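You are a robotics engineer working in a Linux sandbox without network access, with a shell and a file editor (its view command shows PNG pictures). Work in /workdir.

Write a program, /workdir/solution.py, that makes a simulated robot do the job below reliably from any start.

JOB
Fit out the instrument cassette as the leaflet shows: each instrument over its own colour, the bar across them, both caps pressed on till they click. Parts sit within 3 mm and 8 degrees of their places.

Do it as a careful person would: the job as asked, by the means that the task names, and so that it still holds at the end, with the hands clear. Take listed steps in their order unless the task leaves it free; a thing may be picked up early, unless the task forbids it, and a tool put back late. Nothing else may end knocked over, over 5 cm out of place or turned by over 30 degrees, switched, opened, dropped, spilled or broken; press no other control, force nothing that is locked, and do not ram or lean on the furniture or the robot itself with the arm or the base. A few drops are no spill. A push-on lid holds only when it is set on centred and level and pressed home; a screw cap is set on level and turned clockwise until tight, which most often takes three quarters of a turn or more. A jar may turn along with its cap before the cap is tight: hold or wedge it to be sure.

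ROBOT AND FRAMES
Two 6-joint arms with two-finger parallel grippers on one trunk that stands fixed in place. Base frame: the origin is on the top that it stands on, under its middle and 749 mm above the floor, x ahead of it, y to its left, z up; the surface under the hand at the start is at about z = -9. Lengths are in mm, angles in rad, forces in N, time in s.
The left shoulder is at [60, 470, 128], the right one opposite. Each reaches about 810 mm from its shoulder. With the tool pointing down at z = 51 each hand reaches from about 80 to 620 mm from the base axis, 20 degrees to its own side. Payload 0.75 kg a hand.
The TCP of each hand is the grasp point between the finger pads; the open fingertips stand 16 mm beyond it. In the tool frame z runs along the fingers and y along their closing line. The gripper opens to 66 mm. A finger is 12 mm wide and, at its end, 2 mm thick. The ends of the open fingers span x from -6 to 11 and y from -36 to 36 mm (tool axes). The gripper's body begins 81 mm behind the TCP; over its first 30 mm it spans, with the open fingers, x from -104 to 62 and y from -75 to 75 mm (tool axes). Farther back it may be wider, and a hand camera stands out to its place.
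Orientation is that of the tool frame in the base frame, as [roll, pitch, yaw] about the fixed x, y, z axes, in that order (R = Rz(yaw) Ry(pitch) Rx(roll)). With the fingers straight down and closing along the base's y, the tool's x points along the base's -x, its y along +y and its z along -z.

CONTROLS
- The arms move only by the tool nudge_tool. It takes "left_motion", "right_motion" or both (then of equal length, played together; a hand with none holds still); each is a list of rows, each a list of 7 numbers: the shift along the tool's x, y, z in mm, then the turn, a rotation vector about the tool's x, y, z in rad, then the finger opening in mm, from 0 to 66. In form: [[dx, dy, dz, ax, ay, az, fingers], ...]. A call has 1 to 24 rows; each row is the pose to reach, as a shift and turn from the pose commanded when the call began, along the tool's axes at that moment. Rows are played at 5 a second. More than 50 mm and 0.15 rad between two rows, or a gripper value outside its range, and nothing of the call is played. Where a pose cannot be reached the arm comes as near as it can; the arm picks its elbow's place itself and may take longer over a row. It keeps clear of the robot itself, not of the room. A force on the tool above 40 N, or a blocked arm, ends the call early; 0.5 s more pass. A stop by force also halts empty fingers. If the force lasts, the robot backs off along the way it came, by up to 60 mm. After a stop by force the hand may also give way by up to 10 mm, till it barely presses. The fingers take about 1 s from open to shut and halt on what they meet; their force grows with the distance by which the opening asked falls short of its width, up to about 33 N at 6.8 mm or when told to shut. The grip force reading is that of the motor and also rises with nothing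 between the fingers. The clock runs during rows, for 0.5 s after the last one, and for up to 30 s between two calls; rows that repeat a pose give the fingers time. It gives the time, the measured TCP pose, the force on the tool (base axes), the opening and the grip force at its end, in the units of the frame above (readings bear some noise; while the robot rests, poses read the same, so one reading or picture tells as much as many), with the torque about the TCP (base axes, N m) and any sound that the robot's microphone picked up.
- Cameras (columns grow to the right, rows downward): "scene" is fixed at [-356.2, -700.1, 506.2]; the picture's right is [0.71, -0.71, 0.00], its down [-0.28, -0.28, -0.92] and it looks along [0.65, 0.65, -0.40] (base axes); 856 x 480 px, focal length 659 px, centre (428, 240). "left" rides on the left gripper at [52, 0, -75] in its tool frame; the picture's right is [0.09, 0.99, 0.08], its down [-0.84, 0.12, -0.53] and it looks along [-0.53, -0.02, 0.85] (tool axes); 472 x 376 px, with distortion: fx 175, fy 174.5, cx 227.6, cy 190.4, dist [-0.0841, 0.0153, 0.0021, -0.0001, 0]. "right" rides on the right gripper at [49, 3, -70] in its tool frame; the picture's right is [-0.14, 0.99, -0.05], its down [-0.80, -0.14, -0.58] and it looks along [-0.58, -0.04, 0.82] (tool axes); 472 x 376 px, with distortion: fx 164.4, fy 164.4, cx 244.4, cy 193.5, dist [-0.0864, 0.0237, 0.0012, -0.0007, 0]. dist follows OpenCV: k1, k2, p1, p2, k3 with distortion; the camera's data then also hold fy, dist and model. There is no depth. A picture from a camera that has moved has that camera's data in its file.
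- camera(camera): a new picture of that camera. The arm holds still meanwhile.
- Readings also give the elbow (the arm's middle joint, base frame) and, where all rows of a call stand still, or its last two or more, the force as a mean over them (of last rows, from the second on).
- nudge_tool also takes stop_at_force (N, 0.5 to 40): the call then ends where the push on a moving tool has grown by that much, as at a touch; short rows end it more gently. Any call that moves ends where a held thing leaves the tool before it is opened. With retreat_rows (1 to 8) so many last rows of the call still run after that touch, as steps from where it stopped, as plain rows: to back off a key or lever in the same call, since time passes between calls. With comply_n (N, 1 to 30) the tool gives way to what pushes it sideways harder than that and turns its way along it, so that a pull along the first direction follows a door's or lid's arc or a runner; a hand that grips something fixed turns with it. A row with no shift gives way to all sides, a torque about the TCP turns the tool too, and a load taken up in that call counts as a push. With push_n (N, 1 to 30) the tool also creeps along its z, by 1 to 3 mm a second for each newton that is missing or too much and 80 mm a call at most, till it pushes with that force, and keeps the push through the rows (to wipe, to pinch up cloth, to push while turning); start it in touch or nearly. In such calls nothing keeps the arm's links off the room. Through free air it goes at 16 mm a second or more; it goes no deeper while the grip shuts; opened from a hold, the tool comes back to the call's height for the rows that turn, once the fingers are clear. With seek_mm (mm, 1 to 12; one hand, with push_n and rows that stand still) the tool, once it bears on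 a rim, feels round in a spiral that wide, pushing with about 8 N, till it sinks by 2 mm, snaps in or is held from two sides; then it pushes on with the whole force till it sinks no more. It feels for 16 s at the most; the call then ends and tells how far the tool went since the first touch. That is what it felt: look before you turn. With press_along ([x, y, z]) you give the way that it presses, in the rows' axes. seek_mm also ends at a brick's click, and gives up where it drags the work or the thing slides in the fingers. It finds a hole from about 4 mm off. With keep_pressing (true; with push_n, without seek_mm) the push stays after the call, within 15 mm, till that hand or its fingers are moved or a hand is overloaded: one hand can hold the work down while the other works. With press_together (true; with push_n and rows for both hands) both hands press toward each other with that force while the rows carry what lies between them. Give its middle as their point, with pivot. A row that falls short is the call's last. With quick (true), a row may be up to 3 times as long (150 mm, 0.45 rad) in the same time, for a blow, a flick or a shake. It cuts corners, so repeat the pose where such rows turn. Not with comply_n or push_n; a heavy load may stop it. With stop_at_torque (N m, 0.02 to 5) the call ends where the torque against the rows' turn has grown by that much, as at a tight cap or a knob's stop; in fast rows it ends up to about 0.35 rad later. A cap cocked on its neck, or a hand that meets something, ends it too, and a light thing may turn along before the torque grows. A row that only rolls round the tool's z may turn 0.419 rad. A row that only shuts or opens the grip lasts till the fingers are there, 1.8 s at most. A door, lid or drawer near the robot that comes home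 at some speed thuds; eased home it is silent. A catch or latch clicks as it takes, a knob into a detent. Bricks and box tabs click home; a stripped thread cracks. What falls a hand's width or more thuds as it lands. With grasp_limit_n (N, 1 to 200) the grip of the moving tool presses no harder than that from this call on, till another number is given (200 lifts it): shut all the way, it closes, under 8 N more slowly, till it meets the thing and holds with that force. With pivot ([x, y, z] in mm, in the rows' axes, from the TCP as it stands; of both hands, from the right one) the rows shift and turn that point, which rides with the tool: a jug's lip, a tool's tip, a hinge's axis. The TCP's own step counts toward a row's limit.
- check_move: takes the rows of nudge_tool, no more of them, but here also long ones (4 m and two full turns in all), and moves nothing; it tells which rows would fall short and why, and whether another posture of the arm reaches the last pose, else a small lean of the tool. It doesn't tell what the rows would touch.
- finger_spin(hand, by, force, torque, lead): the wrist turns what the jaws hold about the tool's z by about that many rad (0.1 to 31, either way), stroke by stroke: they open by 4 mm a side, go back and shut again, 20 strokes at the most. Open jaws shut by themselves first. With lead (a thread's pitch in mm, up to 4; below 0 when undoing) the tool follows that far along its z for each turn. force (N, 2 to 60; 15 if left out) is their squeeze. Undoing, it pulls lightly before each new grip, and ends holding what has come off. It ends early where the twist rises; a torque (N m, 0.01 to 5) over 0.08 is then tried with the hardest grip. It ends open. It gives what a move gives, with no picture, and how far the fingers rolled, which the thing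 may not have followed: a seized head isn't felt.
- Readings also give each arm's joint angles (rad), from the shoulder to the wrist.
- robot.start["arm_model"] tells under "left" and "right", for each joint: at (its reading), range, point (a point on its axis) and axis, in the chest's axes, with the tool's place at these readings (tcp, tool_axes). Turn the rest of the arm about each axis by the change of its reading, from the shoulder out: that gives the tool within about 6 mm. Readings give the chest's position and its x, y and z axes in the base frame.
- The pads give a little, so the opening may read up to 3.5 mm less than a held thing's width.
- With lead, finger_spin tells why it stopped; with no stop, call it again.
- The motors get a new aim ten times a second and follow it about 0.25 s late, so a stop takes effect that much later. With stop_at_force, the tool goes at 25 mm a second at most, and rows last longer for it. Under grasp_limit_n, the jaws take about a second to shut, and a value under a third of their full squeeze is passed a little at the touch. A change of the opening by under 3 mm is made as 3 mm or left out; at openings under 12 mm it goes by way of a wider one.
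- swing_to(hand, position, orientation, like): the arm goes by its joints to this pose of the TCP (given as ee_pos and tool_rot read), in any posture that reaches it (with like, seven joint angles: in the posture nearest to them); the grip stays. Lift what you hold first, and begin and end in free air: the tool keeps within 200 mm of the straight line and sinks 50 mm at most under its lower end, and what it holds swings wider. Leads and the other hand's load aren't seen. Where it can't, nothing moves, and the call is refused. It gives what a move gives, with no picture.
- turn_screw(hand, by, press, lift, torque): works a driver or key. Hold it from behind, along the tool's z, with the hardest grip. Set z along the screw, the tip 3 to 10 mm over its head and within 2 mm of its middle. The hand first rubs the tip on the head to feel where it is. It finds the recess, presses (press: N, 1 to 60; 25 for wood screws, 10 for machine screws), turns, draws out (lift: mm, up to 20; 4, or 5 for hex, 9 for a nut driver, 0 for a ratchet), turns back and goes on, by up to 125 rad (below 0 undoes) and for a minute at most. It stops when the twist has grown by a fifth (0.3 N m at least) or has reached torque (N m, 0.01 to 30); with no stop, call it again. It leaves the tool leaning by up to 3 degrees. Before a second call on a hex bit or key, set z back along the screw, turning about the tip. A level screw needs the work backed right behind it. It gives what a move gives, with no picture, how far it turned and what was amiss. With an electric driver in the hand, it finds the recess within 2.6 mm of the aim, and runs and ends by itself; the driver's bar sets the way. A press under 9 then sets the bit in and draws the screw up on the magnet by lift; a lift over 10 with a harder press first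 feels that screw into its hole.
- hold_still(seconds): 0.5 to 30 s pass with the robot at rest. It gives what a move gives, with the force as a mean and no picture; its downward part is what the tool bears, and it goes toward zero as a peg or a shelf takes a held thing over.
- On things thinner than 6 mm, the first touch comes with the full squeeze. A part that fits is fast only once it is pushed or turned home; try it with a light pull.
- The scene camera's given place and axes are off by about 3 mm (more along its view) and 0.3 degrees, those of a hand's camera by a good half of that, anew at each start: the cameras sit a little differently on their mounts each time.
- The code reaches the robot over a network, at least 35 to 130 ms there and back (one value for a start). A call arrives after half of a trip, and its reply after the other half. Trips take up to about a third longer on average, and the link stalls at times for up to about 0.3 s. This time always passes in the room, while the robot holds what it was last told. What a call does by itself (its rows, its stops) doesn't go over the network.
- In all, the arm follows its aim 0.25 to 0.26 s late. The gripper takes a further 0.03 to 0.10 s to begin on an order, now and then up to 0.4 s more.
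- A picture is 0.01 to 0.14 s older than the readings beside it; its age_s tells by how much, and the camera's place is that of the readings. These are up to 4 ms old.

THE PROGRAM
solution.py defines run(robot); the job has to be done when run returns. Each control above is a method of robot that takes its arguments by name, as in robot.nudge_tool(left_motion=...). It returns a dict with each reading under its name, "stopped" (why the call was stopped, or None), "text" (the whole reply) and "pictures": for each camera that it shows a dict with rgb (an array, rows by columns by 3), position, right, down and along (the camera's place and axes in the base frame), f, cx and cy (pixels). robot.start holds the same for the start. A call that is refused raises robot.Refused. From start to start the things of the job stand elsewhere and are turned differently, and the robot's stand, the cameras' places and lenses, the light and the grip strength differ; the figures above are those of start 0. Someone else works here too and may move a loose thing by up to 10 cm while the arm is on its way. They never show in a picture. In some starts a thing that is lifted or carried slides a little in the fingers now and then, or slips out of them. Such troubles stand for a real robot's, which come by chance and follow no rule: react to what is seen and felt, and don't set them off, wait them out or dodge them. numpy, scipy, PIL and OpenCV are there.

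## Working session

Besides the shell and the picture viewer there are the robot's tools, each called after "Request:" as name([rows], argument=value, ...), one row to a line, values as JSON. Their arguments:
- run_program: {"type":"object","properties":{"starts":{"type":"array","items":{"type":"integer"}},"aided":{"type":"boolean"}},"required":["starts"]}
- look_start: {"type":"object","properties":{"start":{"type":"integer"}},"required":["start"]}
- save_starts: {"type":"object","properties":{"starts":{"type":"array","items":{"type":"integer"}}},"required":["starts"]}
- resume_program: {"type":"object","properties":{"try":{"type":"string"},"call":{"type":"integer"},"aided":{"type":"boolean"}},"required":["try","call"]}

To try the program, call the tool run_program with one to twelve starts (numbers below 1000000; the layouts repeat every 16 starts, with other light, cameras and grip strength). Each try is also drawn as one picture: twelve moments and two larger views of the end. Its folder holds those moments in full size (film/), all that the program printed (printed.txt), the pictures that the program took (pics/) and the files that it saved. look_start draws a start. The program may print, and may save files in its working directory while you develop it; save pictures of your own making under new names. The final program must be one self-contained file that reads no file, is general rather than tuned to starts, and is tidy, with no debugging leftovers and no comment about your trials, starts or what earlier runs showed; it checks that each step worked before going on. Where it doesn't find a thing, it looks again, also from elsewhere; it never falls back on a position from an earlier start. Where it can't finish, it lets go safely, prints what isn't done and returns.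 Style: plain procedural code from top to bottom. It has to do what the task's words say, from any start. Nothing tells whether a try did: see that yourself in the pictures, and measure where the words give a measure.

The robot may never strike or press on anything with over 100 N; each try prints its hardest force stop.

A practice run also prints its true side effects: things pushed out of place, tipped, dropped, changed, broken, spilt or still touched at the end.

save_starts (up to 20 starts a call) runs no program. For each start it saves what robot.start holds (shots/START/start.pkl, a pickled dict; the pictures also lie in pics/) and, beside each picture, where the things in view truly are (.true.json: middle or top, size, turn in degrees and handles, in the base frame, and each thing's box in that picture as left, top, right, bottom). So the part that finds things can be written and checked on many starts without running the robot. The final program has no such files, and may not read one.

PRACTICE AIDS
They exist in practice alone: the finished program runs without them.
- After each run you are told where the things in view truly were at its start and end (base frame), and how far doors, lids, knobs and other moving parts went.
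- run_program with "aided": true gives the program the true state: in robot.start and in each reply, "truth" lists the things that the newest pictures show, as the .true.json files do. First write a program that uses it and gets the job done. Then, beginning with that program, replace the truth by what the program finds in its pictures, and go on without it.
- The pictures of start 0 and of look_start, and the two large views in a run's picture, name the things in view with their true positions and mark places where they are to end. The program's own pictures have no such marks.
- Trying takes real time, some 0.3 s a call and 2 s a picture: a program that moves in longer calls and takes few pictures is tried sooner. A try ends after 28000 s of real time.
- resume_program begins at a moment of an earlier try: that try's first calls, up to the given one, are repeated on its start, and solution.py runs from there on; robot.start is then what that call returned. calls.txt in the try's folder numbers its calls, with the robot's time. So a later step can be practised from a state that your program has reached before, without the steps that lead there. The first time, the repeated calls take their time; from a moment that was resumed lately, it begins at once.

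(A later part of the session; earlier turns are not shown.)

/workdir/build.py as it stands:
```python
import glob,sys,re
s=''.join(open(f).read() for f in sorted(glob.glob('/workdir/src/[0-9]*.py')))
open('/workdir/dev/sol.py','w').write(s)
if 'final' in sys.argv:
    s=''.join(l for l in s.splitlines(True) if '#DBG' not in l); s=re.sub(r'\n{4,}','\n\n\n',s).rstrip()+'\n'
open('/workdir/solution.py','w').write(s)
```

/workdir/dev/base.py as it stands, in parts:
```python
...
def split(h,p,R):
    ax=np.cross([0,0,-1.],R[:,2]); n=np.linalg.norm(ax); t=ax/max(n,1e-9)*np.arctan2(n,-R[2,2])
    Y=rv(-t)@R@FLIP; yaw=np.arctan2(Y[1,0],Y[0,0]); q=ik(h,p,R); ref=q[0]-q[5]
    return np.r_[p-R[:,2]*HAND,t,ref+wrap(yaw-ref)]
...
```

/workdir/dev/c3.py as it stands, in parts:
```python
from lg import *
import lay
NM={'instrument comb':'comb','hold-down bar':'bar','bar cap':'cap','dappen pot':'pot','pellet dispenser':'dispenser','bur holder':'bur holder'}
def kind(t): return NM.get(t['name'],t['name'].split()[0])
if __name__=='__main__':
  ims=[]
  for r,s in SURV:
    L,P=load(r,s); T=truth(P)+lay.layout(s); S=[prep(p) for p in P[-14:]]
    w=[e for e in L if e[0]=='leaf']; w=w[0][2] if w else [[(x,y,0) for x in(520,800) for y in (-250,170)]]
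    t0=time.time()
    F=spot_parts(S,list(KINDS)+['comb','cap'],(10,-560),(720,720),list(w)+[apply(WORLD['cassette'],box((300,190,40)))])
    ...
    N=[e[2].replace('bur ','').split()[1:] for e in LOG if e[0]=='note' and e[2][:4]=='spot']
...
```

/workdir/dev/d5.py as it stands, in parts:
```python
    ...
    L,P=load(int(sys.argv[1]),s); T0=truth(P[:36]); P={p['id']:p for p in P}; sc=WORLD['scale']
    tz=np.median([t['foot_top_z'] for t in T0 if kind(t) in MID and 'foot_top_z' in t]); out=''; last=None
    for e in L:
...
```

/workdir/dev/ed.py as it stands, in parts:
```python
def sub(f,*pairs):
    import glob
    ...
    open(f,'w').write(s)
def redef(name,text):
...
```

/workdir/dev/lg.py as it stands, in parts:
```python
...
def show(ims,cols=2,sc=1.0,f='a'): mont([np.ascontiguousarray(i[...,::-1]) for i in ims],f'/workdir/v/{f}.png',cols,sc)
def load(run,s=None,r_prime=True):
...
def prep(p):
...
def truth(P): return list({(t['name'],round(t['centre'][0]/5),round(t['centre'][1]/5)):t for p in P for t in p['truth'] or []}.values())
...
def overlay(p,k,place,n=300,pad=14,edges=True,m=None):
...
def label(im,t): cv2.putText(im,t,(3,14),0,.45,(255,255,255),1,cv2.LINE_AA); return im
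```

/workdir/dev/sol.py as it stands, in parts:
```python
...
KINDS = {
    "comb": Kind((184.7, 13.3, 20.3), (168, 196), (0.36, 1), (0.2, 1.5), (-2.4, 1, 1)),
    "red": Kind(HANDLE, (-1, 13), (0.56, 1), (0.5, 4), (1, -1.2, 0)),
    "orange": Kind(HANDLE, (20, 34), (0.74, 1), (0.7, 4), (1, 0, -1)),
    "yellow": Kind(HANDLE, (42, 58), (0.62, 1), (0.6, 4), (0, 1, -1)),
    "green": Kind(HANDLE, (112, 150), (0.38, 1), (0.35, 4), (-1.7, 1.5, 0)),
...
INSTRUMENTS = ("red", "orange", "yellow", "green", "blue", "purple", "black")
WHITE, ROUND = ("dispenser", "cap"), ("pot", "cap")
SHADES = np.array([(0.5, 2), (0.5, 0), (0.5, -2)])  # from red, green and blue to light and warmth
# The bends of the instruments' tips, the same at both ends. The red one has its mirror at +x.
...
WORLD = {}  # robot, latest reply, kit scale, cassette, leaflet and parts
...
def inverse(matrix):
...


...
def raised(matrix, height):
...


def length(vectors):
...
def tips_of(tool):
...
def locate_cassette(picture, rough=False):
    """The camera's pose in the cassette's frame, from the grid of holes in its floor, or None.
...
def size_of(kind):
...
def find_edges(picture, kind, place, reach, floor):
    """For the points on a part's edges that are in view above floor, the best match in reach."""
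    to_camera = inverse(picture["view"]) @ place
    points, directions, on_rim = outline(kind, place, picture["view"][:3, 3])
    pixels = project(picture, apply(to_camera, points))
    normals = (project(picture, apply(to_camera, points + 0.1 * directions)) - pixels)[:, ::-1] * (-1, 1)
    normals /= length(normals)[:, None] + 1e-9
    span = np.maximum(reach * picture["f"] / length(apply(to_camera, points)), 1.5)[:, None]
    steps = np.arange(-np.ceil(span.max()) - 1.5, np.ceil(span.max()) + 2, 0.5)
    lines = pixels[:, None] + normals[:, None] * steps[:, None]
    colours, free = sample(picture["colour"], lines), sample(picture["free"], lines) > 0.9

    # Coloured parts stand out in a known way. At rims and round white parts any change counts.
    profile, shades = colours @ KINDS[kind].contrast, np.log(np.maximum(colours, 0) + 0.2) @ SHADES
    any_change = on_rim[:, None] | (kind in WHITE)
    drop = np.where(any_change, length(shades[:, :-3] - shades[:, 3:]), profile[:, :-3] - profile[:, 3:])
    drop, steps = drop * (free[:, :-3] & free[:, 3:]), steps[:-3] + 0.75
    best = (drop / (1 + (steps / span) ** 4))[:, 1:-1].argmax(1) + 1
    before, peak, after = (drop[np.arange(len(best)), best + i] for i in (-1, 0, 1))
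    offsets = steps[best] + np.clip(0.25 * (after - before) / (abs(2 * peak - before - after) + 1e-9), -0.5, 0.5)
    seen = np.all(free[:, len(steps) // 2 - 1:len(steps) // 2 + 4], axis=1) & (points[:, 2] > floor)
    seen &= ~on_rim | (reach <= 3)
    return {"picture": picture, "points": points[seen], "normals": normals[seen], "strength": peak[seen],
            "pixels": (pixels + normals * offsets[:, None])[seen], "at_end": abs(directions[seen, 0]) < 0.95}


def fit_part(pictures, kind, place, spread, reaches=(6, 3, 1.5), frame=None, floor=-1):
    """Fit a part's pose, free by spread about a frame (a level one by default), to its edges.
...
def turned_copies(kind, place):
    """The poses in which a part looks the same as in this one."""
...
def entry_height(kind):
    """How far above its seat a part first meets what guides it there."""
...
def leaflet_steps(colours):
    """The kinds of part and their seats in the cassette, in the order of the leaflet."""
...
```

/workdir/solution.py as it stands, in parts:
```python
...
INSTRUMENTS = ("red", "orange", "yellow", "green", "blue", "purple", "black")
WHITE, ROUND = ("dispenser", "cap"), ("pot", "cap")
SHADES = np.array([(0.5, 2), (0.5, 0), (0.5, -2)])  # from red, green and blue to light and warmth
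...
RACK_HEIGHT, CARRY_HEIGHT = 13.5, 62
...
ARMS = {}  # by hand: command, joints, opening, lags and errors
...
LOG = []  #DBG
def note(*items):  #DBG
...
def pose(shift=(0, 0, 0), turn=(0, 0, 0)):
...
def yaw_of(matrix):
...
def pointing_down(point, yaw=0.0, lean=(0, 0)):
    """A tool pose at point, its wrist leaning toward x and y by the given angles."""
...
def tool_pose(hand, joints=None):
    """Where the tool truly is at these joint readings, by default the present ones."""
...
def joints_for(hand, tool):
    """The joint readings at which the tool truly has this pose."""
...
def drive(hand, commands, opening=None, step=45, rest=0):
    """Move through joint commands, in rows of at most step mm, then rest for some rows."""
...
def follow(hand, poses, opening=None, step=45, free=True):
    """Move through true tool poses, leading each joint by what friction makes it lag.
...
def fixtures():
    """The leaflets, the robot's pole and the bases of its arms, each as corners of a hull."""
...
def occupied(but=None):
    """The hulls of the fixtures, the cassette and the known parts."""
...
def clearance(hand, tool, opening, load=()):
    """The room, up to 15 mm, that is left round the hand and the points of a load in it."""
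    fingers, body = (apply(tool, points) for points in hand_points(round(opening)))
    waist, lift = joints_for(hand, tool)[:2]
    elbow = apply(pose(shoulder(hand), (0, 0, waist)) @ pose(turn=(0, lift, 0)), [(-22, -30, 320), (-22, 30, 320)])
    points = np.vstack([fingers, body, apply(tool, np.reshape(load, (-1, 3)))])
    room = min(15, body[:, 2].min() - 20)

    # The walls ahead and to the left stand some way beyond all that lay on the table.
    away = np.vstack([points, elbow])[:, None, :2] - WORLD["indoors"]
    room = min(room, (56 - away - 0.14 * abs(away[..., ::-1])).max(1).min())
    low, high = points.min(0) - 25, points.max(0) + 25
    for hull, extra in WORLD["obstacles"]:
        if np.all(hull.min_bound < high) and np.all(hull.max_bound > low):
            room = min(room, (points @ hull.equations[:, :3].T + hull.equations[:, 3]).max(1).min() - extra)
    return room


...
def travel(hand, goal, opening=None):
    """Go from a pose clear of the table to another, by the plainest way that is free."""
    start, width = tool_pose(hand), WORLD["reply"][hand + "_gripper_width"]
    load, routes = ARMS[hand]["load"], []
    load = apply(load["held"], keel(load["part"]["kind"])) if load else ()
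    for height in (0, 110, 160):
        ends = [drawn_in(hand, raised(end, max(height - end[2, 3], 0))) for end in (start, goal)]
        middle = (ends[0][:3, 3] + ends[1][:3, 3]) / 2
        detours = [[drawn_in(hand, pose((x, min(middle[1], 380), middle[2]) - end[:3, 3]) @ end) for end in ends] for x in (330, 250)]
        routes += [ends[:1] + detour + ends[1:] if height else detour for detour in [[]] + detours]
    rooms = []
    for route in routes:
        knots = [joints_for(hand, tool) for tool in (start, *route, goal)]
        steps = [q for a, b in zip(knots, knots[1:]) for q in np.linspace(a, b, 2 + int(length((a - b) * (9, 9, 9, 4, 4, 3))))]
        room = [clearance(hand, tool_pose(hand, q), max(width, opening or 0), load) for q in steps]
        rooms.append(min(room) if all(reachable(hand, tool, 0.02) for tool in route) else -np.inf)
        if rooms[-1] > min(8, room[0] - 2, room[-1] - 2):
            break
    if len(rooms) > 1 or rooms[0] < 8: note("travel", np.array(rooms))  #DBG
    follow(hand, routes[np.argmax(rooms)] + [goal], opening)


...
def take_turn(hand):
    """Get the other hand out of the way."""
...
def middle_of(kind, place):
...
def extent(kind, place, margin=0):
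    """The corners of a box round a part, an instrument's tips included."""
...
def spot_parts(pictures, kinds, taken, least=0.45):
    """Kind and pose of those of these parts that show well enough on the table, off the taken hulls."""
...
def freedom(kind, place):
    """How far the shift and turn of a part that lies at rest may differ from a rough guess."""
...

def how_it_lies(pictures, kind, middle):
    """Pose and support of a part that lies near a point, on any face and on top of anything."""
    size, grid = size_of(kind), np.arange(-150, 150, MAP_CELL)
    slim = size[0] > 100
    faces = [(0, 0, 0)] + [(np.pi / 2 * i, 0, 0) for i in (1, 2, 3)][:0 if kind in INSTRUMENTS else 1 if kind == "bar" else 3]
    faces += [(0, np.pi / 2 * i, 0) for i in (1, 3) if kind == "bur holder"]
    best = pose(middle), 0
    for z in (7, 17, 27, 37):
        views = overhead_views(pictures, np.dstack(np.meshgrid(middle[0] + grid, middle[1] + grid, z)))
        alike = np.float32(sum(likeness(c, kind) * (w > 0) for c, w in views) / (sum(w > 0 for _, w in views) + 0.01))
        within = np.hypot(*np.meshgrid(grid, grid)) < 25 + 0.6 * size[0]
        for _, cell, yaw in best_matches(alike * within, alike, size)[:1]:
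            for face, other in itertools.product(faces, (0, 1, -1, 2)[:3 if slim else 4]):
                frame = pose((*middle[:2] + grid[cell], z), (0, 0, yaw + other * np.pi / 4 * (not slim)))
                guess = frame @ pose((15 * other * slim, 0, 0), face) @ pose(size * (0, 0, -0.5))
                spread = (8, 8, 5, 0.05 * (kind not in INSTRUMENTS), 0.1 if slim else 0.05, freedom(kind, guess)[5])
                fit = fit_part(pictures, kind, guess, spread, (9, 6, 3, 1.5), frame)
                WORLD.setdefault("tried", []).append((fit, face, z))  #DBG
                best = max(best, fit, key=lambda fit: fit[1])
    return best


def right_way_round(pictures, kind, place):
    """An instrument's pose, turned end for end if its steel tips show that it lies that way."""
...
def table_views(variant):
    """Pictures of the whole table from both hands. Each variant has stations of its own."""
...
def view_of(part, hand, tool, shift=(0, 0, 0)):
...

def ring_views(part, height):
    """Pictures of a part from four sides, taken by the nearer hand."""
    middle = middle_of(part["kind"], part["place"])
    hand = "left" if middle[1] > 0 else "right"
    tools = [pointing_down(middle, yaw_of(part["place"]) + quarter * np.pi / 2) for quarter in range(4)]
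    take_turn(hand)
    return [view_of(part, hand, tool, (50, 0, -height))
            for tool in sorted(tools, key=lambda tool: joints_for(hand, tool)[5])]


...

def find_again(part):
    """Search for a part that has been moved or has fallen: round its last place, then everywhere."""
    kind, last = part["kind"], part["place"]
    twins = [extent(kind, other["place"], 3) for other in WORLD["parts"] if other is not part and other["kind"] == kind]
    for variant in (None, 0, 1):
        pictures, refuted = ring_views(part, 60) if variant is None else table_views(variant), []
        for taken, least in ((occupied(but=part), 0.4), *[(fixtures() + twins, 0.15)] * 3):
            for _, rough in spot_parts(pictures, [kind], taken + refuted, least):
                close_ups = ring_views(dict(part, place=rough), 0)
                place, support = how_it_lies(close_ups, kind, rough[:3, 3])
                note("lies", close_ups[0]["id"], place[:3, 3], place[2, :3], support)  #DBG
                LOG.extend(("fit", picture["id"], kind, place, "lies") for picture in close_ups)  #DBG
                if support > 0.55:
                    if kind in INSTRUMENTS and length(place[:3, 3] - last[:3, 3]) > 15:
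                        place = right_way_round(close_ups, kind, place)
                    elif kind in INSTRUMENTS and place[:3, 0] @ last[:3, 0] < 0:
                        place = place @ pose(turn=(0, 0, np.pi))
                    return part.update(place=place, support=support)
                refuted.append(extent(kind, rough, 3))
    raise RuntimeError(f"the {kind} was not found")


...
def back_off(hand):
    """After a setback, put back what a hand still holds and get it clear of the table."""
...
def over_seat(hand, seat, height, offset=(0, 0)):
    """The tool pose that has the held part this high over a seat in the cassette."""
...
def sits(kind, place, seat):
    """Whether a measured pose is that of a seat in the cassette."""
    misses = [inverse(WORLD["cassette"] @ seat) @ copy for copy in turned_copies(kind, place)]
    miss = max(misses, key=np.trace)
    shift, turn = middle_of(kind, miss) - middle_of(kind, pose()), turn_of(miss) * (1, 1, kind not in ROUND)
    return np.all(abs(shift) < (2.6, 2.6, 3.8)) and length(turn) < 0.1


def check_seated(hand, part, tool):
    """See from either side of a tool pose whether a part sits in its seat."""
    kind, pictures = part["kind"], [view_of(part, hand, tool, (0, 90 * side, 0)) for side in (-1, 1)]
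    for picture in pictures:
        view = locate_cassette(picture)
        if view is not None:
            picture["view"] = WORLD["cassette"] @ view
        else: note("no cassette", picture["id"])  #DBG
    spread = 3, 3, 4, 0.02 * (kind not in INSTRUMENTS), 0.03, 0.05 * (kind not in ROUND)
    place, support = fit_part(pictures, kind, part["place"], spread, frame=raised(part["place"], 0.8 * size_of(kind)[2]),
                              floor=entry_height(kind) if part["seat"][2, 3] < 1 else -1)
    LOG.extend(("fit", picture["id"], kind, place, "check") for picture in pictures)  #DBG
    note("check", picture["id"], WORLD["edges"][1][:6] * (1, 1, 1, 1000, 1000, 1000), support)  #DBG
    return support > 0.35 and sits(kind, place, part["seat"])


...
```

```bash
cd /workdir/dev && python3 sm.py 22 | cut -c1-330; ls ../runs/022_start4; cat > g2.py <<'E'
from lg import *
ims=[]
for r,s in ((22,4),(22,5),(22,7),(22,8)):
    L,P=load(r,s)
    for e in L:
        if e[0]=='fit' and e[2]=='bar' and e[4]=='check': ims.append(label(overlay(P[e[1]],'bar',e[3],330,pad=25),'%d %d'%(s,e[1])))
show(ims,4)
E
python3 g2.py
```

```text
start 4 756 cpu 52.53
comb 186 refu3 l4.9 o98 n96 h88-85 ch1 hops1 d0/0 C51 0.5 -0.3 -0.4 6 5 2 s96
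oran 262 trav-14 trav-14 l1.0 o92 n92 h75-57 ch1 hops1 d-0/-0 C67 0.7 -0.4 1.0 -0 -2 0 s94
yell 292 trav-6 trav-7 l1.0 o97 n90 h75-54 ch2 hops1 d-0/0 C75 0.5 -0.5 1.2 -0 4 1 s84
purp 391 trav-3 trav-2 l1.0 o95 n94 h89-29 ch1 hops1 d2/1 C99 -0.0 -1.0 0.5 0 0 1 s81
blac 428 l2.1 o90 n90 h91-29 ch1 hops1 d0/1 C107 -0.4 -0.9 -0.1 -0 5 -2 s46
bar  572 r1.9 o90 n91 h86-35 ch1 hops1 d1/2 C136 1.0 -2.8 -2.0 103 9 -2 s39 !the bar does not sit right
bar  602 trav-2 trav-2
start 5 709 cpu 34.53
bar  593 r2.5 o79 n76 h78-42 ch1 hops1 d0/2 C137 0.5 -0.4 2.0 -33 21 -6 s52
cap  675 trav-15 trav-17 refu1 l1.0 o80 n86 h75-75 ch2 hops1 d1/1 P12:16N snap
start 7 711 cpu 32.82
bar  577 r2.9 o73 n90 h84-39 ch2 hops1 d-1/0 C142 0.5 -0.1 1.0 -3 -8 1 s53 NOCAS NOCAS NOCAS NOCAS
start 8 780 cpu 40.58
red  244 l4.7 o98 n97 h91-62 ch1 hops1 d0/1 C59 1.6 -1.6 1.0 0 0 3 s71
blac 454 l3.2 o81 n82 h91-27 ch1 hops1 d1/1 C108 1.2 -1.2 0.0 -0 -9 6 s45
bar  590 r1.2 o76 n1 !the bar has moved
bar  604 L137(298 -251 0 0.0 0.2 1.0 94) r1.2 o80 n84 h87-44 ch2 hops1 d6/1 C148 0.4 -1.4 2.3 62 28 -4 s44
cap  718 trav-10 l5.8 o89 n73 h82-55 ch1 hops3 d3/3 P18:17N snap
calls.txt
film
film.png
log.pkl
notes.txt
pics
printed.txt
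solution.py
```

View /workdir/v/a.png

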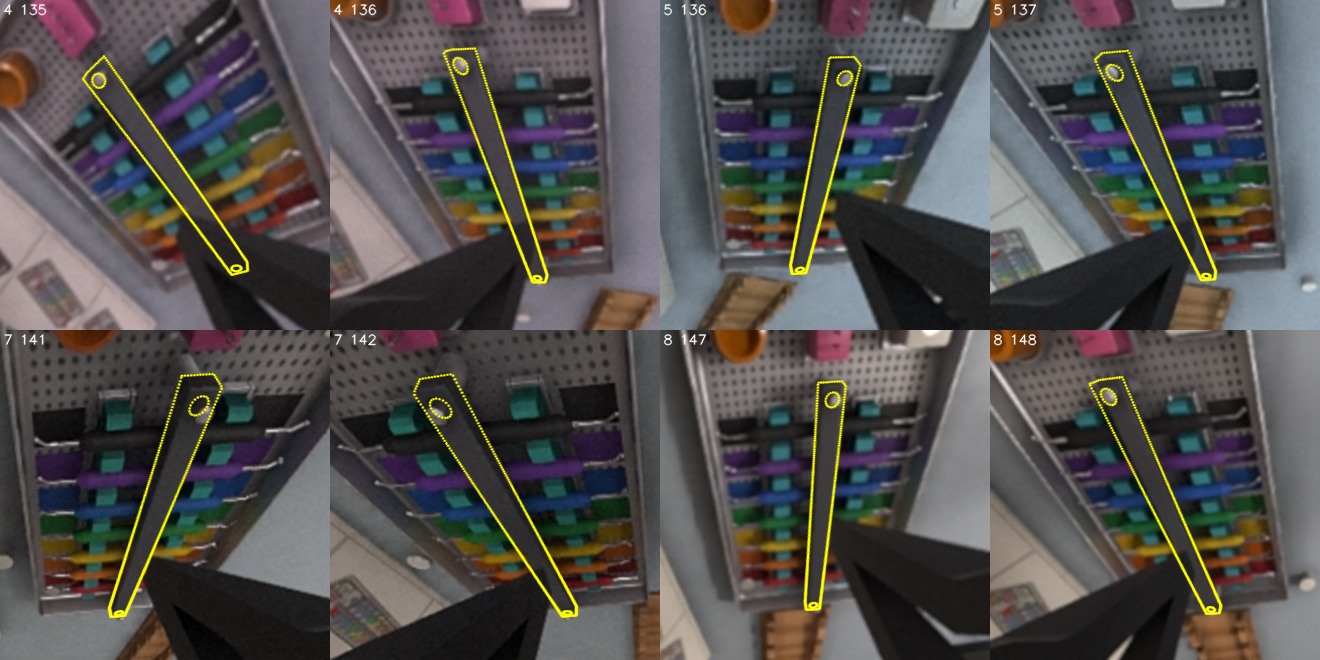

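```bash
cd /workdir && cat > /tmp/e.py <<'E'
import sys; sys.path.insert(0,'/workdir/dev')
from ed import *
sub('55','''    # Coloured parts stand out in a known way. At rims and round white parts any change counts.
    profile, shades = colours @ KINDS[kind].contrast, np.log(np.maximum(colours, 0) + 0.2) @ SHADES
''','''    # Coloured and grey parts stand out in a known way. At rims and round white parts any change counts.
    profile = colours @ KINDS[kind].contrast - GREYNESS.get(kind, 0) * np.ptp(colours, axis=2)
    shades = np.log(np.maximum(colours, 0) + 0.2) @ SHADES
''')
sub('00','SHADES =','GREYNESS = {"bar": 3, "black": 3}  # the weight of their lack of colour in that mix\nSHADES =')
E
python3 /tmp/e.py; python3 build.py; cd dev; cat > g3.py <<'E'
from lg import *
import os
if not os.path.exists('chk.pkl'):
  D=[]
  for r,s in ((22,4),(22,5),(22,7),(22,8),(19,1),(19,2),(19,4),(19,5),(19,7),(18,0),(18,3)):
    L,P=load(r,s); last=None
    for e in L:
        if e[0]=='fit' and e[4] in ('check','held'):
            p=prep(P[e[1]]); v=locate_cassette(p)
            if v is not None and e[4]=='held': WORLD['cassette']=p['view']@inverse(v)
            if e[4]=='check':
                p=dict(p,view=v if v is not None else inverse(WORLD['cassette'])@p['view'])
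                if last and last[0]==e[2] and last[1]['id']==e[1]-1:
                    rel=inverse(WORLD['cassette'])@e[3]; S=[c for k,t in leaflet_steps(INSTRUMENTS) if k==e[2] for c in turned_copies(k,t)]
                    D.append((r,s,e[2],WORLD['scale'],[last[1],p],min(S,key=lambda t:length((t-rel).ravel()))))
                last=(e[2],p)
  pickle.dump(D,open('chk.pkl','wb'))
D=pickle.load(open('chk.pkl','rb'))
def ev(k):
    X=[]
    for r,s,kind,WORLD['scale'],pics,seat in D:
        if kind==k:
            pl,sup=fit_part(pics,kind,seat,(3,3,4,0.005*(kind not in INSTRUMENTS),.03,.05*(kind not in ROUND)),frame=raised(seat,.8*size_of(kind)[2]),floor=entry_height(kind) if seat[2,3]<1 else -1)
            X.append([*WORLD['edges'][1][:6]*(1,1,1,1e3,1e3,1e3),sup*100])
    X=np.array(X); return ' '.join('%.1f..%.1f'%(a,b) for a,b in zip(X.min(0),X.max(0)))+' mean %d'%X[:,6].mean()
if __name__=='__main__':
  for k,C in (('bar',[((-1,-1,-.5),0),((-1,-1,-.5),3),((-1,-1,-.5),5),((-.6,-.6,-.6),4)]),('black',[((-3,0,1.5),0),((-.5,-.5,-.5),3),((-1,-1,-.5),3),((-1,-1,-1),5)])):
    for c,g in C:
        KINDS[k]=KINDS[k]._replace(contrast=c); GREYNESS[k]=g; print(k,c,g,ev(k))
  for k in KINDS: print(k,ev(k))
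E
python3 g3.py
```

```text
bar (-1, -1, -0.5) 0 -0.4..2.1 -3.2..-0.1 -3.9..3.3 -8.0..11.5 -7.8..43.5 -13.3..3.0 39.4..57.2 mean 49
bar (-1, -1, -0.5) 3 -0.5..2.3 -3.1..-0.2 -3.8..2.5 -5.1..13.8 -0.9..36.3 -8.1..3.1 48.7..63.9 mean 57
bar (-1, -1, -0.5) 5 -0.6..2.0 -2.3..-0.1 -2.3..2.6 -4.5..14.3 -0.3..36.3 -7.6..3.4 52.2..66.4 mean 60
bar (-0.6, -0.6, -0.6) 4 -0.5..1.6 -1.8..-0.0 -1.3..2.6 -5.8..13.5 -0.5..34.3 -7.6..3.6 49.7..65.5 mean 59
black (-3, 0, 1.5) 0 -0.5..2.0 -1.4..0.5 -2.5..0.3 -0.0..0.0 -43.8..38.5 -30.1..11.3 43.2..61.1 mean 52
black (-0.5, -0.5, -0.5) 3 -0.5..1.9 -1.1..0.3 -1.3..0.6 -0.0..0.0 -66.9..5.9 -11.3..5.7 55.0..78.3 mean 64
black (-1, -1, -0.5) 3 -0.5..2.0 -1.1..0.3 -1.1..0.6 -0.0..0.0 -65.4..5.3 -11.5..5.1 55.3..79.3 mean 67
black (-1, -1, -1) 5 -0.5..2.0 -1.1..0.3 -1.1..0.6 -0.0..0.0 -65.5..5.7 -11.3..5.5 59.2..81.1 mean 69
comb -0.5..1.1 -1.0..0.7 -1.3..0.5 -8.4..11.1 -17.1..8.6 -5.8..6.4 86.3..98.0 mean 92
red -0.8..1.5 -1.6..0.3 -0.9..1.0 -0.0..0.0 -62.4..3.1 -6.7..11.7 73.4..95.5 mean 83
orange -0.6..1.4 -1.3..-0.1 -0.6..1.2 -0.0..0.0 -66.4..8.9 -6.8..5.1 81.1..94.5 mean 87
yellow -1.5..1.0 -1.6..0.5 -0.6..1.4 -0.0..-0.0 -62.8..4.1 -3.7..5.4 78.3..90.8 mean 84
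green -0.5..0.9 -1.7..0.6 -1.2..0.7 -0.0..0.0 -57.9..8.2 -8.8..2.7 58.1..80.6 mean 68
blue -0.7..1.2 -1.4..0.1 -1.1..0.7 -0.0..0.0 -63.5..6.1 -8.0..3.7 62.0..77.9 mean 71
purple -0.9..0.8 -1.5..-0.5 -1.1..1.0 -0.0..0.0 -67.4..6.4 -12.8..5.9 64.3..84.7 mean 74
bur holder -0.6..0.7 -0.5..0.5 -1.9..-0.2 -2.4..2.9 -45.1..32.4 -13.3..20.8 68.6..93.0 mean 84
bar -0.5..1.6 -1.8..-0.0 -1.3..2.6 -5.8..13.5 -0.5..34.3 -7.6..3.6 49.7..65.5 mean 59
black -0.5..2.0 -1.1..0.3 -1.1..0.6 -0.0..0.0 -65.5..5.7 -11.3..5.5 59.2..81.1 mean 69
pot -0.5..0.7 -0.6..0.5 -0.5..0.2 -9.4..11.4 -84.1..62.8 -0.0..0.0 73.0..94.8 mean 88
dispenser -0.5..1.2 -0.6..0.5 0.7..1.6 -3.1..7.6 -91.2..-21.0 -13.4..8.9 82.4..94.4 mean 88
cap -0.7..0.4 -0.4..0.4 -1.2..-0.2 -10.9..9.0 -46.5..39.0 -0.0..0.0 70.1..92.8 mean 83
```

```bash
cd /workdir && cat > /tmp/e.py <<'E'
import sys; sys.path.insert(0,'/workdir/dev')
from ed import *
sub('00','GREYNESS = {"bar": 3, "black": 3}  # the weight of their lack of colour in that mix\n','','WHITE, ROUND = ("dispenser", "cap"), ("pot", "cap")','WHITE, GREY, ROUND = ("dispenser", "cap"), ("bar", "black"), ("pot", "cap")','(-1, -1, -0.5)','(-0.8, -0.8, -0.8)','(-3, 0, 1.5)','(-1, -1, -1)')
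sub('55','GREYNESS.get(kind, 0)','5 * (kind in GREY)')
sub('70','spread = 3, 3, 4, 0.02 * (kind not in INSTRUMENTS), 0.03,','spread = 3, 3, 4, 0.005 * (kind not in INSTRUMENTS), 0.015,','length(turn) < 0.1','length(turn) < 0.12')
redef('ring_views','''
def ring_views(kind, place):
    """Pictures of a part's place from four sides, taken by the nearer hand."""
    middle = middle_of(kind, place)
    hand = "left" if middle[1] > 0 else "right"
    tools = [pointing_down(middle, yaw_of(place) + quarter * np.pi / 2) for quarter in range(4)]
    take_turn(hand)
    return [view_of({"kind": kind, "place": place}, hand, tool, (60 - 0.25 * size_of(kind)[0], 0, 0))
            for tool in sorted(tools, key=lambda tool: joints_for(hand, tool)[5])]
''')
redef('find_again','''
def examine(part, rough, pictures):
    """Whether these pictures show the part near a rough pose; if so, note how it lies."""
    kind, last = part["kind"], part["place"]
    place, support = how_it_lies(pictures, kind, rough)
    note("lies", pictures[0]["id"], place[:3, 3], place[2, :3], support)  #DBG
    LOG.extend(("fit", picture["id"], kind, place, "lies", rough) for picture in pictures)  #DBG
    if support < 0.5:
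        return False
    if kind in INSTRUMENTS and length(place[:3, 3] - last[:3, 3]) > 25:
        place = right_way_round(pictures, kind, place)
    elif kind in INSTRUMENTS and place[:3, 0] @ last[:3, 0] < 0:
        place = place @ pose(turn=(0, 0, np.pi))
    part.update(place=place, support=support)
    return True


def find_again(part):
    """Search for a part that has been moved or has fallen: round its last place, then everywhere."""
    kind, pictures = part["kind"], ring_views(part["kind"], part["place"])
    if examine(part, part["place"], pictures):
        return
    twins = [extent(kind, other["place"], 3) for other in WORLD["parts"] if other is not part and other["kind"] == kind]
    for variant in (None, 0, 1):
        pictures, refuted = pictures if variant is None else table_views(variant), []
        for taken, least in ((occupied(but=part), 0.4), *[(fixtures() + twins, 0.15)] * 3):
            for _, rough in spot_parts(pictures, [kind], taken + refuted, least):
                if examine(part, rough, ring_views(kind, rough)):
                    return
                refuted.append(extent(kind, rough, 3))
    raise RuntimeError(f"the {kind} was not found")
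''')
sub('60','def how_it_lies(pictures, kind, middle):','def how_it_lies(pictures, kind, rough):','that lies near a point','that lies near a rough pose','''    best = pose(middle), 0
''','''    middle, spread = middle_of(kind, rough), (8, 8, 5, 0.02 * (kind not in INSTRUMENTS), 0.1 if slim else 0.02)
    best = fit_part(pictures, kind, rough, (*spread, freedom(kind, rough)[5]))
''','''                spread = (8, 8, 5, 0.05 * (kind not in INSTRUMENTS), 0.1 if slim else 0.05, freedom(kind, guess)[5])
''','','guess, spread, (9, 6, 3, 1.5)','guess, (*spread, freedom(kind, guess)[5]), (9, 6, 3, 1.5)')
sub('50','''    low, high = points.min(0) - 25''','''    WORLD["tight"] = "wall/table"  #DBG
    low, high = points.min(0) - 25''','''            room = min(room, (points @''','''            if (points @ hull.equations[:, :3].T + hull.equations[:, 3]).max(1).min() - extra < room: WORLD["tight"] = str(np.r_[hull.min_bound, hull.max_bound].astype(int)) + str((points @ hull.equations[:, :3].T + hull.equations[:, 3]).max(1).argmin()) + "/%d/%d" % (len(fingers), len(fingers) + len(body))  #DBG
            room = min(room, (points @''','''    follow(hand, routes[np.argmax''','''    if max(rooms) < 0: clearance(hand, tool_pose(hand, steps[np.argmin(room)]), max(width, opening or 0), load); note("tight", np.argmin(room), len(room), np.array(room)[[0, -1]], WORLD["tight"], start[:3, 3], goal[:3, 3])  #DBG
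    follow(hand, routes[np.argmax''')
E
python3 /tmp/e.py; python3 build.py; cat >> solution.py <<'E'

# drop test
true_put_in, dropped = put_in, []
def put_in(hand, seat):
    part = ARMS[hand]["load"]["part"]
    if any(p is part for p in dropped) or part["kind"] in ("orange", "green", "purple", "blue"):
        return true_put_in(hand, seat)
    dropped.append(part)
    g = np.random.default_rng(int(WORLD["reply"]["time_s"] * 10))
    a, b = ARMS[hand]["command"], joints_for(hand, over_seat(hand, seat, CARRY_HEIGHT - seat[2, 3])) + ARMS[hand]["command"] - ARMS[hand]["joints"]
    u = g.uniform(0, 0.75)
    drive(hand, [a + u * (b - a)])
    drive(hand, [a + (u + 0.25) * (b - a)], ARMS[hand]["load"]["width"] + 12, step=20, rest=3)
true_fit_in = fit_in
def fit_in(kind, seat):
    try: true_fit_in(kind, seat)
    except RuntimeError as e: print("FAILED", e); back_off(WORLD["working"])
print = lambda *a, **k: None if "lost" in str(a) or "end" in k or "stopped" in str(a) else __import__("builtins").print(*a, **k)
E
sed -n '/^# drop test/,$p' solution.py > dev/droptest.txt
```

```text
(no output)
```

Request:
run_program(starts=[3,6], aided=true)

```text
start 3: the program ran to its end; ended at 2485 s after 1596 calls; force stops 1, the hardest at 48 N; side effects: none; picture: runs/023_start3/film.png
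truly, at the start (base frame, mm): instrument comb middle [351.0, -366.0, 9.0], turned -177.0 degrees; instrument comb middle [175.0, -315.0, 9.0], turned 2.0 degrees; red mirror middle [318.0, 378.0, 17.0], turned -112.0 degrees; orange probe middle [350.0, 540.0, 18.0], turned -109.0 degrees; yellow explorer middle [270.0, 309.0, 18.0], turned 71.0 degrees; green scaler middle [309.0, 424.0, 18.0], turned -109.0 degrees; blue plugger middle [336.0, 502.0, 18.0], turned -109.0 degrees; purple burnisher middle [322.0, 464.0, 18.0], turned -109.0 degrees; black excavator middle [282.0, 347.0, 18.0], turned -109.0 degrees; dappen pot middle [176.0, -133.0, 15.0], turned 163.0 degrees; bur holder middle [165.0, -204.0, 19.0], turned 17.0 degrees; pellet dispenser middle [393.0, -183.0, 15.0], turned 41.0 degrees; hold-down bar middle [390.0, -278.0, 4.0], turned -11.0 degrees; bar cap middle [497.0, 35.0, 6.0], turned -37.0 degrees; bar cap middle [225.0, 218.0, 6.0], turned -88.0 degrees; instrument cassette middle [358.0, 60.0, 22.0], turned -92.0 degrees
truly, at the end (base frame, mm): instrument comb middle [393.0, 88.0, 13.0], turned 88.0 degrees; instrument comb middle [327.0, 90.0, 13.0], turned 88.0 degrees; red mirror middle [363.0, 167.0, 18.0], turned 89.0 degrees; orange probe middle [362.0, 141.0, 18.0], turned -92.0 degrees; yellow explorer middle [361.0, 115.0, 18.0], turned -91.0 degrees; green scaler middle [360.0, 89.0, 18.0], turned -91.0 degrees; blue plugger middle [358.0, 62.0, 18.0], turned -91.0 degrees; purple burnisher middle [358.0, 36.0, 18.0], turned -92.0 degrees; black excavator middle [359.0, 11.0, 18.0], turned -91.0 degrees; dappen pot middle [302.0, -12.0, 17.0], turned -137.0 degrees; bur holder middle [355.0, -55.0, 23.0], turned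 87.0 degrees; pellet dispenser middle [390.0, -28.0, 19.0], turned -92.0 degrees; hold-down bar middle [403.0, -200.0, 4.0], turned -28.0 degrees; bar cap middle [420.0, -7.0, 12.0], turned 32.0 degrees; bar cap middle [356.0, -16.0, 45.0], turned -2.0 degrees; instrument rest middle [309.0, 426.0, 11.0], turned -109.0 degrees
Trying again: the comb does not go into its place
Trying again: the comb is not where it was
FAILED the next part is out of reach
FAILED the next part is out of reach
Trying again: the fingers did not get round the bar
Trying again: the fingers did not get round the bar
Trying again: the fingers did not get round the bar
Trying again: the fingers did not get round the bar
Trying again: the fingers did not get round the bar
Trying again: the fingers did not get round the bar
Trying again: the fingers did not get round the bar
Trying again: the fingers did not get round the bar
Trying again: the fingers did not get round the bar
FAILED the bar could not be fitted
Trying again: the cap has moved
Trying again: the cap has moved
Trying again: the cap has moved
Trying again: the fingers missed the cap
Trying again: the fingers did not get round the cap
FAILED the next part is out of reach
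The cassette is fitted out.

start 6: the program ran to its end; ended at 2474 s after 1707 calls; force stops 3, the hardest at 51 N; side effects: none; picture: runs/023_start6/film.png
truly, at the start (base frame, mm): instrument comb middle [507.0, -302.0, 9.0], turned 148.0 degrees; instrument comb middle [188.0, -258.0, 9.0], turned -28.0 degrees; red mirror middle [356.0, 332.0, 17.0], turned -98.0 degrees; orange probe middle [372.0, 449.0, 17.0], turned -98.0 degrees; yellow explorer middle [344.0, 255.0, 17.0], turned 82.0 degrees; green scaler middle [367.0, 409.0, 17.0], turned 82.0 degrees; blue plugger middle [377.0, 487.0, 17.0], turned -98.0 degrees; purple burnisher middle [361.0, 371.0, 17.0], turned -98.0 degrees; black excavator middle [350.0, 294.0, 17.0], turned -98.0 degrees; dappen pot middle [140.0, -66.0, 15.0], turned 102.0 degrees; bur holder middle [158.0, 10.0, 18.0], turned -82.0 degrees; pellet dispenser middle [403.0, -168.0, 15.0], turned -82.0 degrees; hold-down bar middle [390.0, -217.0, 5.0], turned 13.0 degrees; bar cap middle [488.0, 446.0, 6.0], turned 149.0 degrees; bar cap middle [455.0, 262.0, 6.0], turned 103.0 degrees; instrument cassette middle [348.0, 72.0, 21.0], turned -92.0 degrees
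truly, at the end (base frame, mm): instrument comb middle [382.0, 61.0, 12.0], turned 87.0 degrees; instrument comb middle [319.0, 65.0, 12.0], turned -93.0 degrees; red mirror middle [358.0, 138.0, 17.0], turned -93.0 degrees; orange probe middle [353.0, 113.0, 17.0], turned -94.0 degrees; yellow explorer middle [356.0, 88.0, 17.0], turned -93.0 degrees; green scaler middle [354.0, 63.0, 17.0], turned -93.0 degrees; blue plugger middle [353.0, 38.0, 17.0], turned -93.0 degrees; purple burnisher middle [352.0, 13.0, 17.0], turned -93.0 degrees; black excavator middle [365.0, -12.0, 21.0], turned -100.0 degrees; dappen pot middle [397.0, -77.0, 18.0], turned 96.0 degrees; bur holder middle [343.0, -74.0, 22.0], turned -93.0 degrees; pellet dispenser middle [289.0, -72.0, 18.0], turned -94.0 degrees; hold-down bar middle [184.0, -24.0, 6.0], turned 90.0 degrees; bar cap middle [488.0, 446.0, 6.0], turned 149.0 degrees; bar cap middle [455.0, 262.0, 6.0], turned 103.0 degrees; model molar middle [309.0, -466.0, 27.0], turned -92.0 degrees
Trying again: the fingers did not get round the red
Trying again: the fingers did not get round the red
Trying again: the purple does not go into its place
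Trying again: the black does not sit right
Trying again: the black does not go into its place
Trying again: the fingers did not get round the black
Trying again: the bur holder is not where it was
Trying again: the pot is not where it was
Trying again: the fingers missed the bar
Trying again: the fingers missed the bar
Trying again: the fingers did not get round the bar
Trying again: the fingers missed the bar
Trying again: the fingers did not get round the bar
Trying again: the fingers did not get round the bar
Trying again: the fingers missed the bar
Trying again: the fingers did not get round the bar
FAILED the bar could not be fitted
```

```bash
cd /workdir/dev && cat > g4.py <<'E'
# lies vs truth: g4.py run start
from lg import *
from c3 import kind
L,P=load(int(sys.argv[1]),sys.argv[2]); tz=np.median([t['foot_top_z'] for t in truth(P[:36]) if kind(t) in ('comb','bar','pot') and 'foot_top_z' in t]); last=None
for e in L:
    if e[0]=='note' and e[2].startswith('lies'): last=e
    if e[0]=='note' and e[2].startswith('SETBACK'): print('  !',e[2][8:60])
    if e[0]=='fit' and e[4]=='lies' and last:
        k=e[2]; c=middle_of(k,e[3]); T=[t for p in P[e[1]:e[1]+4] for t in p['truth'] if kind(t)==k]; t=min(T,key=lambda t:length(c[:2]-t['centre'][:2])) if T else None
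        print(e[1],k[:4],c.round().astype(int),'tilt%d'%np.degrees(np.arccos(np.clip(e[3][2,2],-1,1))),'s'+last[2].split()[-1],'| true',t and ((np.subtract(t['centre'],(0,0,tz))-c).round().astype(int).tolist(),int(t['tilt']))); last=None
E
python3 g4.py 23 3 | uniq | awk '/^  !/{printf "%s", substr($0,1,34); next}{printf "\n%s",$0}' | cut -c1-150 | head -60
```

```text
  ! the right hand lost its part
40 comb [ 300 -371   10] tilt0 s0.58 | true ([51, 5, -5], 0)  ! the comb does not go into its 
55 comb [ 354 -365   10] tilt1 s1. | true ([-2, 1, -5], 0)  ! the comb is not where it was
69 comb [ 353 -368   10] tilt0 s0.02 | true ([13, 315, 10], 104)
87 comb [367 -54  25] tilt87 s0.83 | true ([-1, 1, -5], 104)
95 comb [166  80  11] tilt1 s0.98 | true ([-1, 1, -6], 0)  ! the left hand lost its part
103 comb [278  39  33] tilt97 s0.61 | true ([19, 16, -11], 98)
111 comb [ 160 -311   10] tilt0 s1. | true ([-1, 2, -5], 0)  ! the left hand lost its part
127 red [362 281  20] tilt9 s0.49 | true ([-1, -10, -20], 180)
131 red [361 270   6] tilt0 s0.99 | true ([0, 1, -6], 180)  ! the left hand lost its part
155 yell [333 234  24] tilt17 s0.99 | true ([-2, 1, -5], 145)  ! the left hand lost its part
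195 blac [282 346  21] tilt2 s0.32 | true ([123, -23, -21], 33)
199 blac [406 323   5] tilt0 s0.99 | true ([-1, 0, -5], 33)  ! the right hand lost its part
215 disp [ 394 -183   19] tilt0 s0.04 | true ([-3, 153, -3], 90)
219 disp [355 -53  15] tilt74 s0.6 | true ([36, 23, 1], 90)  ! the right hand lost its part  ! the right arm stopped: stopped
227 bur  [ 182 -225   11] tilt89 s0.94 | true ([1, -6, -6], 90)
235 bur  [139  60  11] tilt91 s0.89 | true ([4, -2, -6], 90)
243 bur  [212  81  14] tilt0 s0.95 | true ([-1, 1, 1], 0)  ! the right hand lost its part
258 pot [ 178 -137   18] tilt0 s0.02 | true ([123, 123, -5], 90)
276 pot [302 -15  20] tilt90 s0.92 | true ([-1, 1, -7], 90)  ! the right hand lost its part
284 bar [ 405 -199    2] tilt17 s0.8 | true ([-2, -1, -2], 0)  ! the fingers did not get round 
291 bar [ 405 -199    4] tilt16 s0.72 | true ([-2, -1, -4], 0)  ! the fingers did not get round 
298 bar [ 405 -199    3] tilt16 s0.72 | true ([-2, -1, -3], 0)  ! the fingers did not get round 
305 bar [ 405 -199    3] tilt16 s0.72 | true ([-2, -1, -3], 0)  ! the fingers did not get round 
312 bar [ 405 -199    3] tilt18 s0.74 | true ([-2, -1, -3], 0)  ! the fingers did not get round 
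319 bar [ 405 -199    3] tilt17 s0.71 | true ([-2, -1, -3], 0)  ! the fingers did not get round 
326 bar [ 405 -199    3] tilt16 s0.75 | true ([-2, -1, -3], 0)  ! the fingers did not get round 
333 bar [ 405 -199    3] tilt18 s0.71 | true ([-2, -1, -3], 0)  ! the fingers did not get round 
340 bar [ 405 -199    3] tilt18 s0.74 | true ([-2, -1, -3], 0)  ! the fingers did not get round   ! the cap has moved
349 cap [226 218   8] tilt0 s0.04 | true ([78, 15, -6], 0)
353 cap [305 232   7] tilt1 s0.93 | true ([-1, 1, -5], 0)  ! the left hand lost its part
361 cap [300 200  38] tilt85 s0.51 | true ([135, 159, -34], 90)  ! the cap has moved
368 cap [302 187  10] tilt94 s0.67 | true ([133, 172, -6], 90)  ! the cap has moved
375 cap [299 197  19] tilt1 s0.56 | true ([136, 162, -15], 90)  ! the fingers missed the cap
382 cap [303 188   7] tilt111 s0.63 | true ([132, 171, -3], 90)  ! the fingers did not get round 
389 cap [307 190   7] tilt161 s0.57 | true ([128, 169, -3], 90)  ! the left hand lost its part
397 cap [522  32  32] tilt99 s0.32 | true ([-102, -39, -24], 90)
415 cap [437 359  10] tilt90 s0.88 | true ([-2, 0, -6], 90)
423 cap [184 -18   7] tilt0 s0.96 | true ([-1, 1, -5], 0)
```

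```bash
cd /workdir/dev && python3 g4.py 23 6 | uniq | awk '/^  !/{printf "%s", substr($0,1,34); next}{printf "\n%s",$0}' | cut -c1-150 | head -60
```

```text
  ! the right hand lost its part
40 comb [ 511 -245   18] tilt4 s0.93 | true ([-4, -1, -6], 5)  ! the right hand lost its part
56 comb [ 191 -256   12] tilt2 s0.02 | true ([87, 132, -7], 0)
60 comb [ 282 -123   11] tilt0 s0.93 | true ([-4, -1, -6], 0)  ! the left hand lost its part
76 red [361 332  22] tilt8 s0.01 | true ([4, -109, -22], 0)
80 red [370 224   7] tilt0 s0.94 | true ([-5, -1, -7], 0)  ! the left arm stopped: stopped 
87 red [370 224   6] tilt0 s0.99 | true ([-5, -1, -6], 0)  ! the fingers did not get round 
94 red [370 224   6] tilt0 s0.98 | true ([-5, -1, -6], 0)  ! the fingers did not get round 
101 red [370 224   6] tilt0 s0.99 | true ([-5, -1, -6], 0)  ! the left hand lost its part
129 yell [357 252  12] tilt6 s0.04 | true ([-27, -130, 11], 16)
133 yell [335 123  29] tilt11 s0.98 | true ([-5, -1, -6], 16)  ! the purple does not go into it
188 purp [372 367  19] tilt0 s0.99 | true ([-6, -1, -6], 0)  ! the left hand lost its part
213 blac [406 306  22] tilt1 s0.46 | true ([-28, -202, 2], 30)
217 blac [383 106  28] tilt0 s0.83 | true ([-5, -2, -5], 30)  ! the black does not sit right
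230 blac [362  -1  19] tilt0 s0.69 | true ([-5, -1, -7], 0)  ! the black does not go into its
249 blac [362  -3  20] tilt0 s0.69 | true ([-5, -1, -5], 60)  ! the fingers did not get round 
256 blac [360  -9  19] tilt1 s0.67 | true ([-5, 0, -6], 60)  ! the right hand lost its part
272 disp [ 439 -161   13] tilt87 s0.91 | true ([-4, -1, -6], 90)
280 disp [ 160 -203   16] tilt0 s0.96 | true ([-4, -1, -6], 0)  ! the right hand lost its part
295 bur  [163  11  12] tilt2 s0. | true ([68, -41, -7], 90)
299 bur  [229 -27  10] tilt92 s0.82 | true ([2, -3, -6], 90)
307 bur  [ 226 -141   11] tilt89 s0.88 | true ([0, -6, -7], 90)  ! the bur holder is not where it
313 bur  [ 226 -141   10] tilt89 s0.86 | true ([0, -6, -6], 90)
321 bur  [ 242 -161   13] tilt0 s0.93 | true ([-4, -1, 0], 0)  ! the right hand lost its part  ! the right arm stopped: stopped
336 pot [145 -98  16] tilt179 s0.86 | true ([-4, -2, -6], 180)  ! the pot is not where it was
342 pot [145 -98  16] tilt179 s0.88 | true ([-4, -2, -6], 180)
350 pot [206 -75  15] tilt90 s0.96 | true ([-4, -1, -6], 90)
358 pot [198 -76  16] tilt0 s0.91 | true ([-4, -2, -6], 0)  ! the right hand lost its part
373 bar [ 402 -206    8] tilt87 s0.88 | true ([-4, -1, -6], 90)
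381 bar [178 -22  -2] tilt26 s0.58 | true ([-11, -2, 4], 90)  ! the fingers missed the bar
388 bar [177 -25   9] tilt4 s0.54 | true ([-7, 1, -8], 90)  ! the fingers missed the bar
395 bar [184 -22  -4] tilt20 s0.59 | true ([-12, -2, 5], 90)  ! the fingers did not get round 
402 bar [181 -24   9] tilt5 s0.58 | true ([-7, 0, -7], 90)  ! the fingers missed the bar
409 bar [186 -22  -3] tilt21 s0.59 | true ([-11, -2, 5], 90)  ! the fingers did not get round 
416 bar [187 -22  -2] tilt20 s0.58 | true ([-11, -2, 4], 90)  ! the fingers did not get round 
423 bar [187 -22  -2] tilt28 s0.6 | true ([-11, -2, 3], 90)  ! the fingers missed the bar
430 bar [194 -22  -3] tilt21 s0.6 | true ([-11, -2, 4], 90)  ! the fingers did not get round 
```

```bash
cd /workdir/dev && python3 sm.py 23 6 all | grep -v "^bar" | cut -c1-250 | sed -E 's/L[0-9]+\([^)]*\) //g' | grep -E "^(red|purp|blac|bur|pot|yell|oran)"; grep -h tight ../runs/023_start6/notes.txt | sed -E 's/ +/ /g' | cut -c1-170 | head -12
```

```text
red  356 l1.9 o98 n98 h88-88 ch1 !the left hand lost its part
red  381 l12.0 o91 n96 !the left arm stopped: stopped in row 5 (left hand): the force on the t
red  443 l9.9 o98 n92 !the fingers did not get round the red
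red  486 l5.8 o98 n96 !the fingers did not get round the red
red  527 l3.1 o98 n98 h88-57 ch1 hops1 d1/1 C112 1.0 -0.3 0.8 -0 0 -9 s84
oran 580 l1.1 o98 n96 h82-76 ch2 hops4 d0/1 d0/1 d0/1 d0/1 C124 -0.3 -1.4 0.6 0 2 -1 s92
yell 632 l1.1 o98 n98 h86-86 ch1 !the left hand lost its part
yell 670 l5.9 o94 n92 h84-84 ch1 hops1 d1/1 C144 1.9 -0.2 0.7 -0 3 -4 s85
purp 838 l0.9 o98 n98 h89-59 ch3 hops12 d6/7 d2/3 d2/4 d4/6 d2/3 d0/1 d1/3 d6/7 d4/5 d3/4 d1/2 d3/4 !the purple does not go into its place
purp 943 l0.9 o98 n97 h89-59 ch2 hops7 d7/7 d0/1 d0/2 d2/3 d0/2 d2/3 d2/3 C208 0.7 -1.2 0.4 0 -1 3 s77
blac 1040 l3.5 o76 n87 h95-95 ch1 !the left hand lost its part
blac 1076 l14.6 o81 n87 h67-50 ch1 hops1 d-1/-1 C228 5.3 0.2 0.1 0 1 -2 s60 !the black does not sit right
blac 1155 refu8 r10.4 o61 n52 h92-38 ch4 hops12 d0/2 d3/3 d2/3 d1/2 !the black does not go into its place
blac 1268 refu7 r8.2 o62 n57 !the fingers did not get round the black
blac 1321 refu6 r9.5 o56 n52 h54-47 ch1 hops2 d5/6 C267 -1.7 1.4 2.6 0 -10 9 s43
bur  1522 r0.0 o92 n83 h73-73 ch1 !the right hand lost its part
bur  1553 refu2 r30.5 o86 n50 h49-49 ch1
bur  1650 refu1 o66 !the bur holder is not where it was
bur  1683 r30.2 o70 n70 h69-69 ch1
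bur  1738 r0.0 o94 n93 h74-45 ch1 hops1 d-1/-1 C331 -0.3 0.2 -1.2 1 -26 -2 s72
pot  1798 r0.5 o93 n95 h77-77 ch1 !the right hand lost its part
pot  1818 !the right arm stopped: stopped in row 6 (right hand): the force on the
pot  1831 o66 !the pot is not where it was
pot  1872 r30.8 o90 n86 h73-73 ch1
pot  1930 r30.1 o87 n83 h89-89 ch1
pot  1984 r0.5 o94 n95 h77-56 ch1 hops1 d0/0 C368 -0.5 0.3 -0.1 -9 24 0 s86
```

```bash
cd /workdir/dev && cat > g5.py <<'E'
# force stops and big forces: g5.py run start [limit]
from lg import *
L,P=load(int(sys.argv[1]),sys.argv[2]); lim=float(sys.argv[3]) if len(sys.argv)>3 else 99; prev={}; pic=0; nt=''
for e in L:
    if e[0]=='pic': pic=e[1]['id']
    if e[0]=='note': nt=e[2][:22]
    if e[0]=='move':
        h=e[1]; t=tool_pose(h,e[3]); c=tool_pose(h,e[2]); F=e[4][h+'_force']
        if e[4]['stopped'] and 'force' in e[4]['stopped'] or length(F)>lim and 'press' not in nt: print(round(e[4]['time_s']),h,'pic',pic,nt,'| from',prev[h],'at',tips_of(t).round(),'cmd',tips_of(c).round(),'z',t[:3,2],'x',t[:2,0],'F',F,(e[4]['stopped'] or '')[:17])
        prev[h]=tips_of(t).round()
E
python3 g5.py 23 6; python3 g5.py 23 3
```

```text
437 left pic 85 settle 3 [ 1.17 -0.    | from [360. 225.  30.] at [362. 225.  29.] cmd [362. 225.  29.] z [-0.29  0.15 -0.94] x [-0.95  0.04] F [0.8, 0.2, 2.5] stopped in row 5 
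1818 right pic 334 ==== pot | from [143. -66.  74.] at [145. -66.  32.] cmd [145. -66.  32.] z [ 0.  0. -1.] x [-0.98 -0.22] F [0.9, 0.6, -0.3] stopped in row 6 
2464 left pic 435 SETBACK the fingers di | from [195.  25.   7.] at [191.  25.   8.] cmd [191.  25.   8.] z [-0.38 -0.02 -0.93] x [-0.02  1.  ] F [1.3, -3.6, -3.0] stopped in row 1 
1186 right pic 225 ==== bur holder | from [ 167. -207.   23.] at [ 167. -205.   21.] cmd [ 167. -205.   21.] z [ 0.01  0.01 -1.  ] x [-0.96 -0.28] F [-0.7, -2.3, -0.7] stopped in row 5 
```

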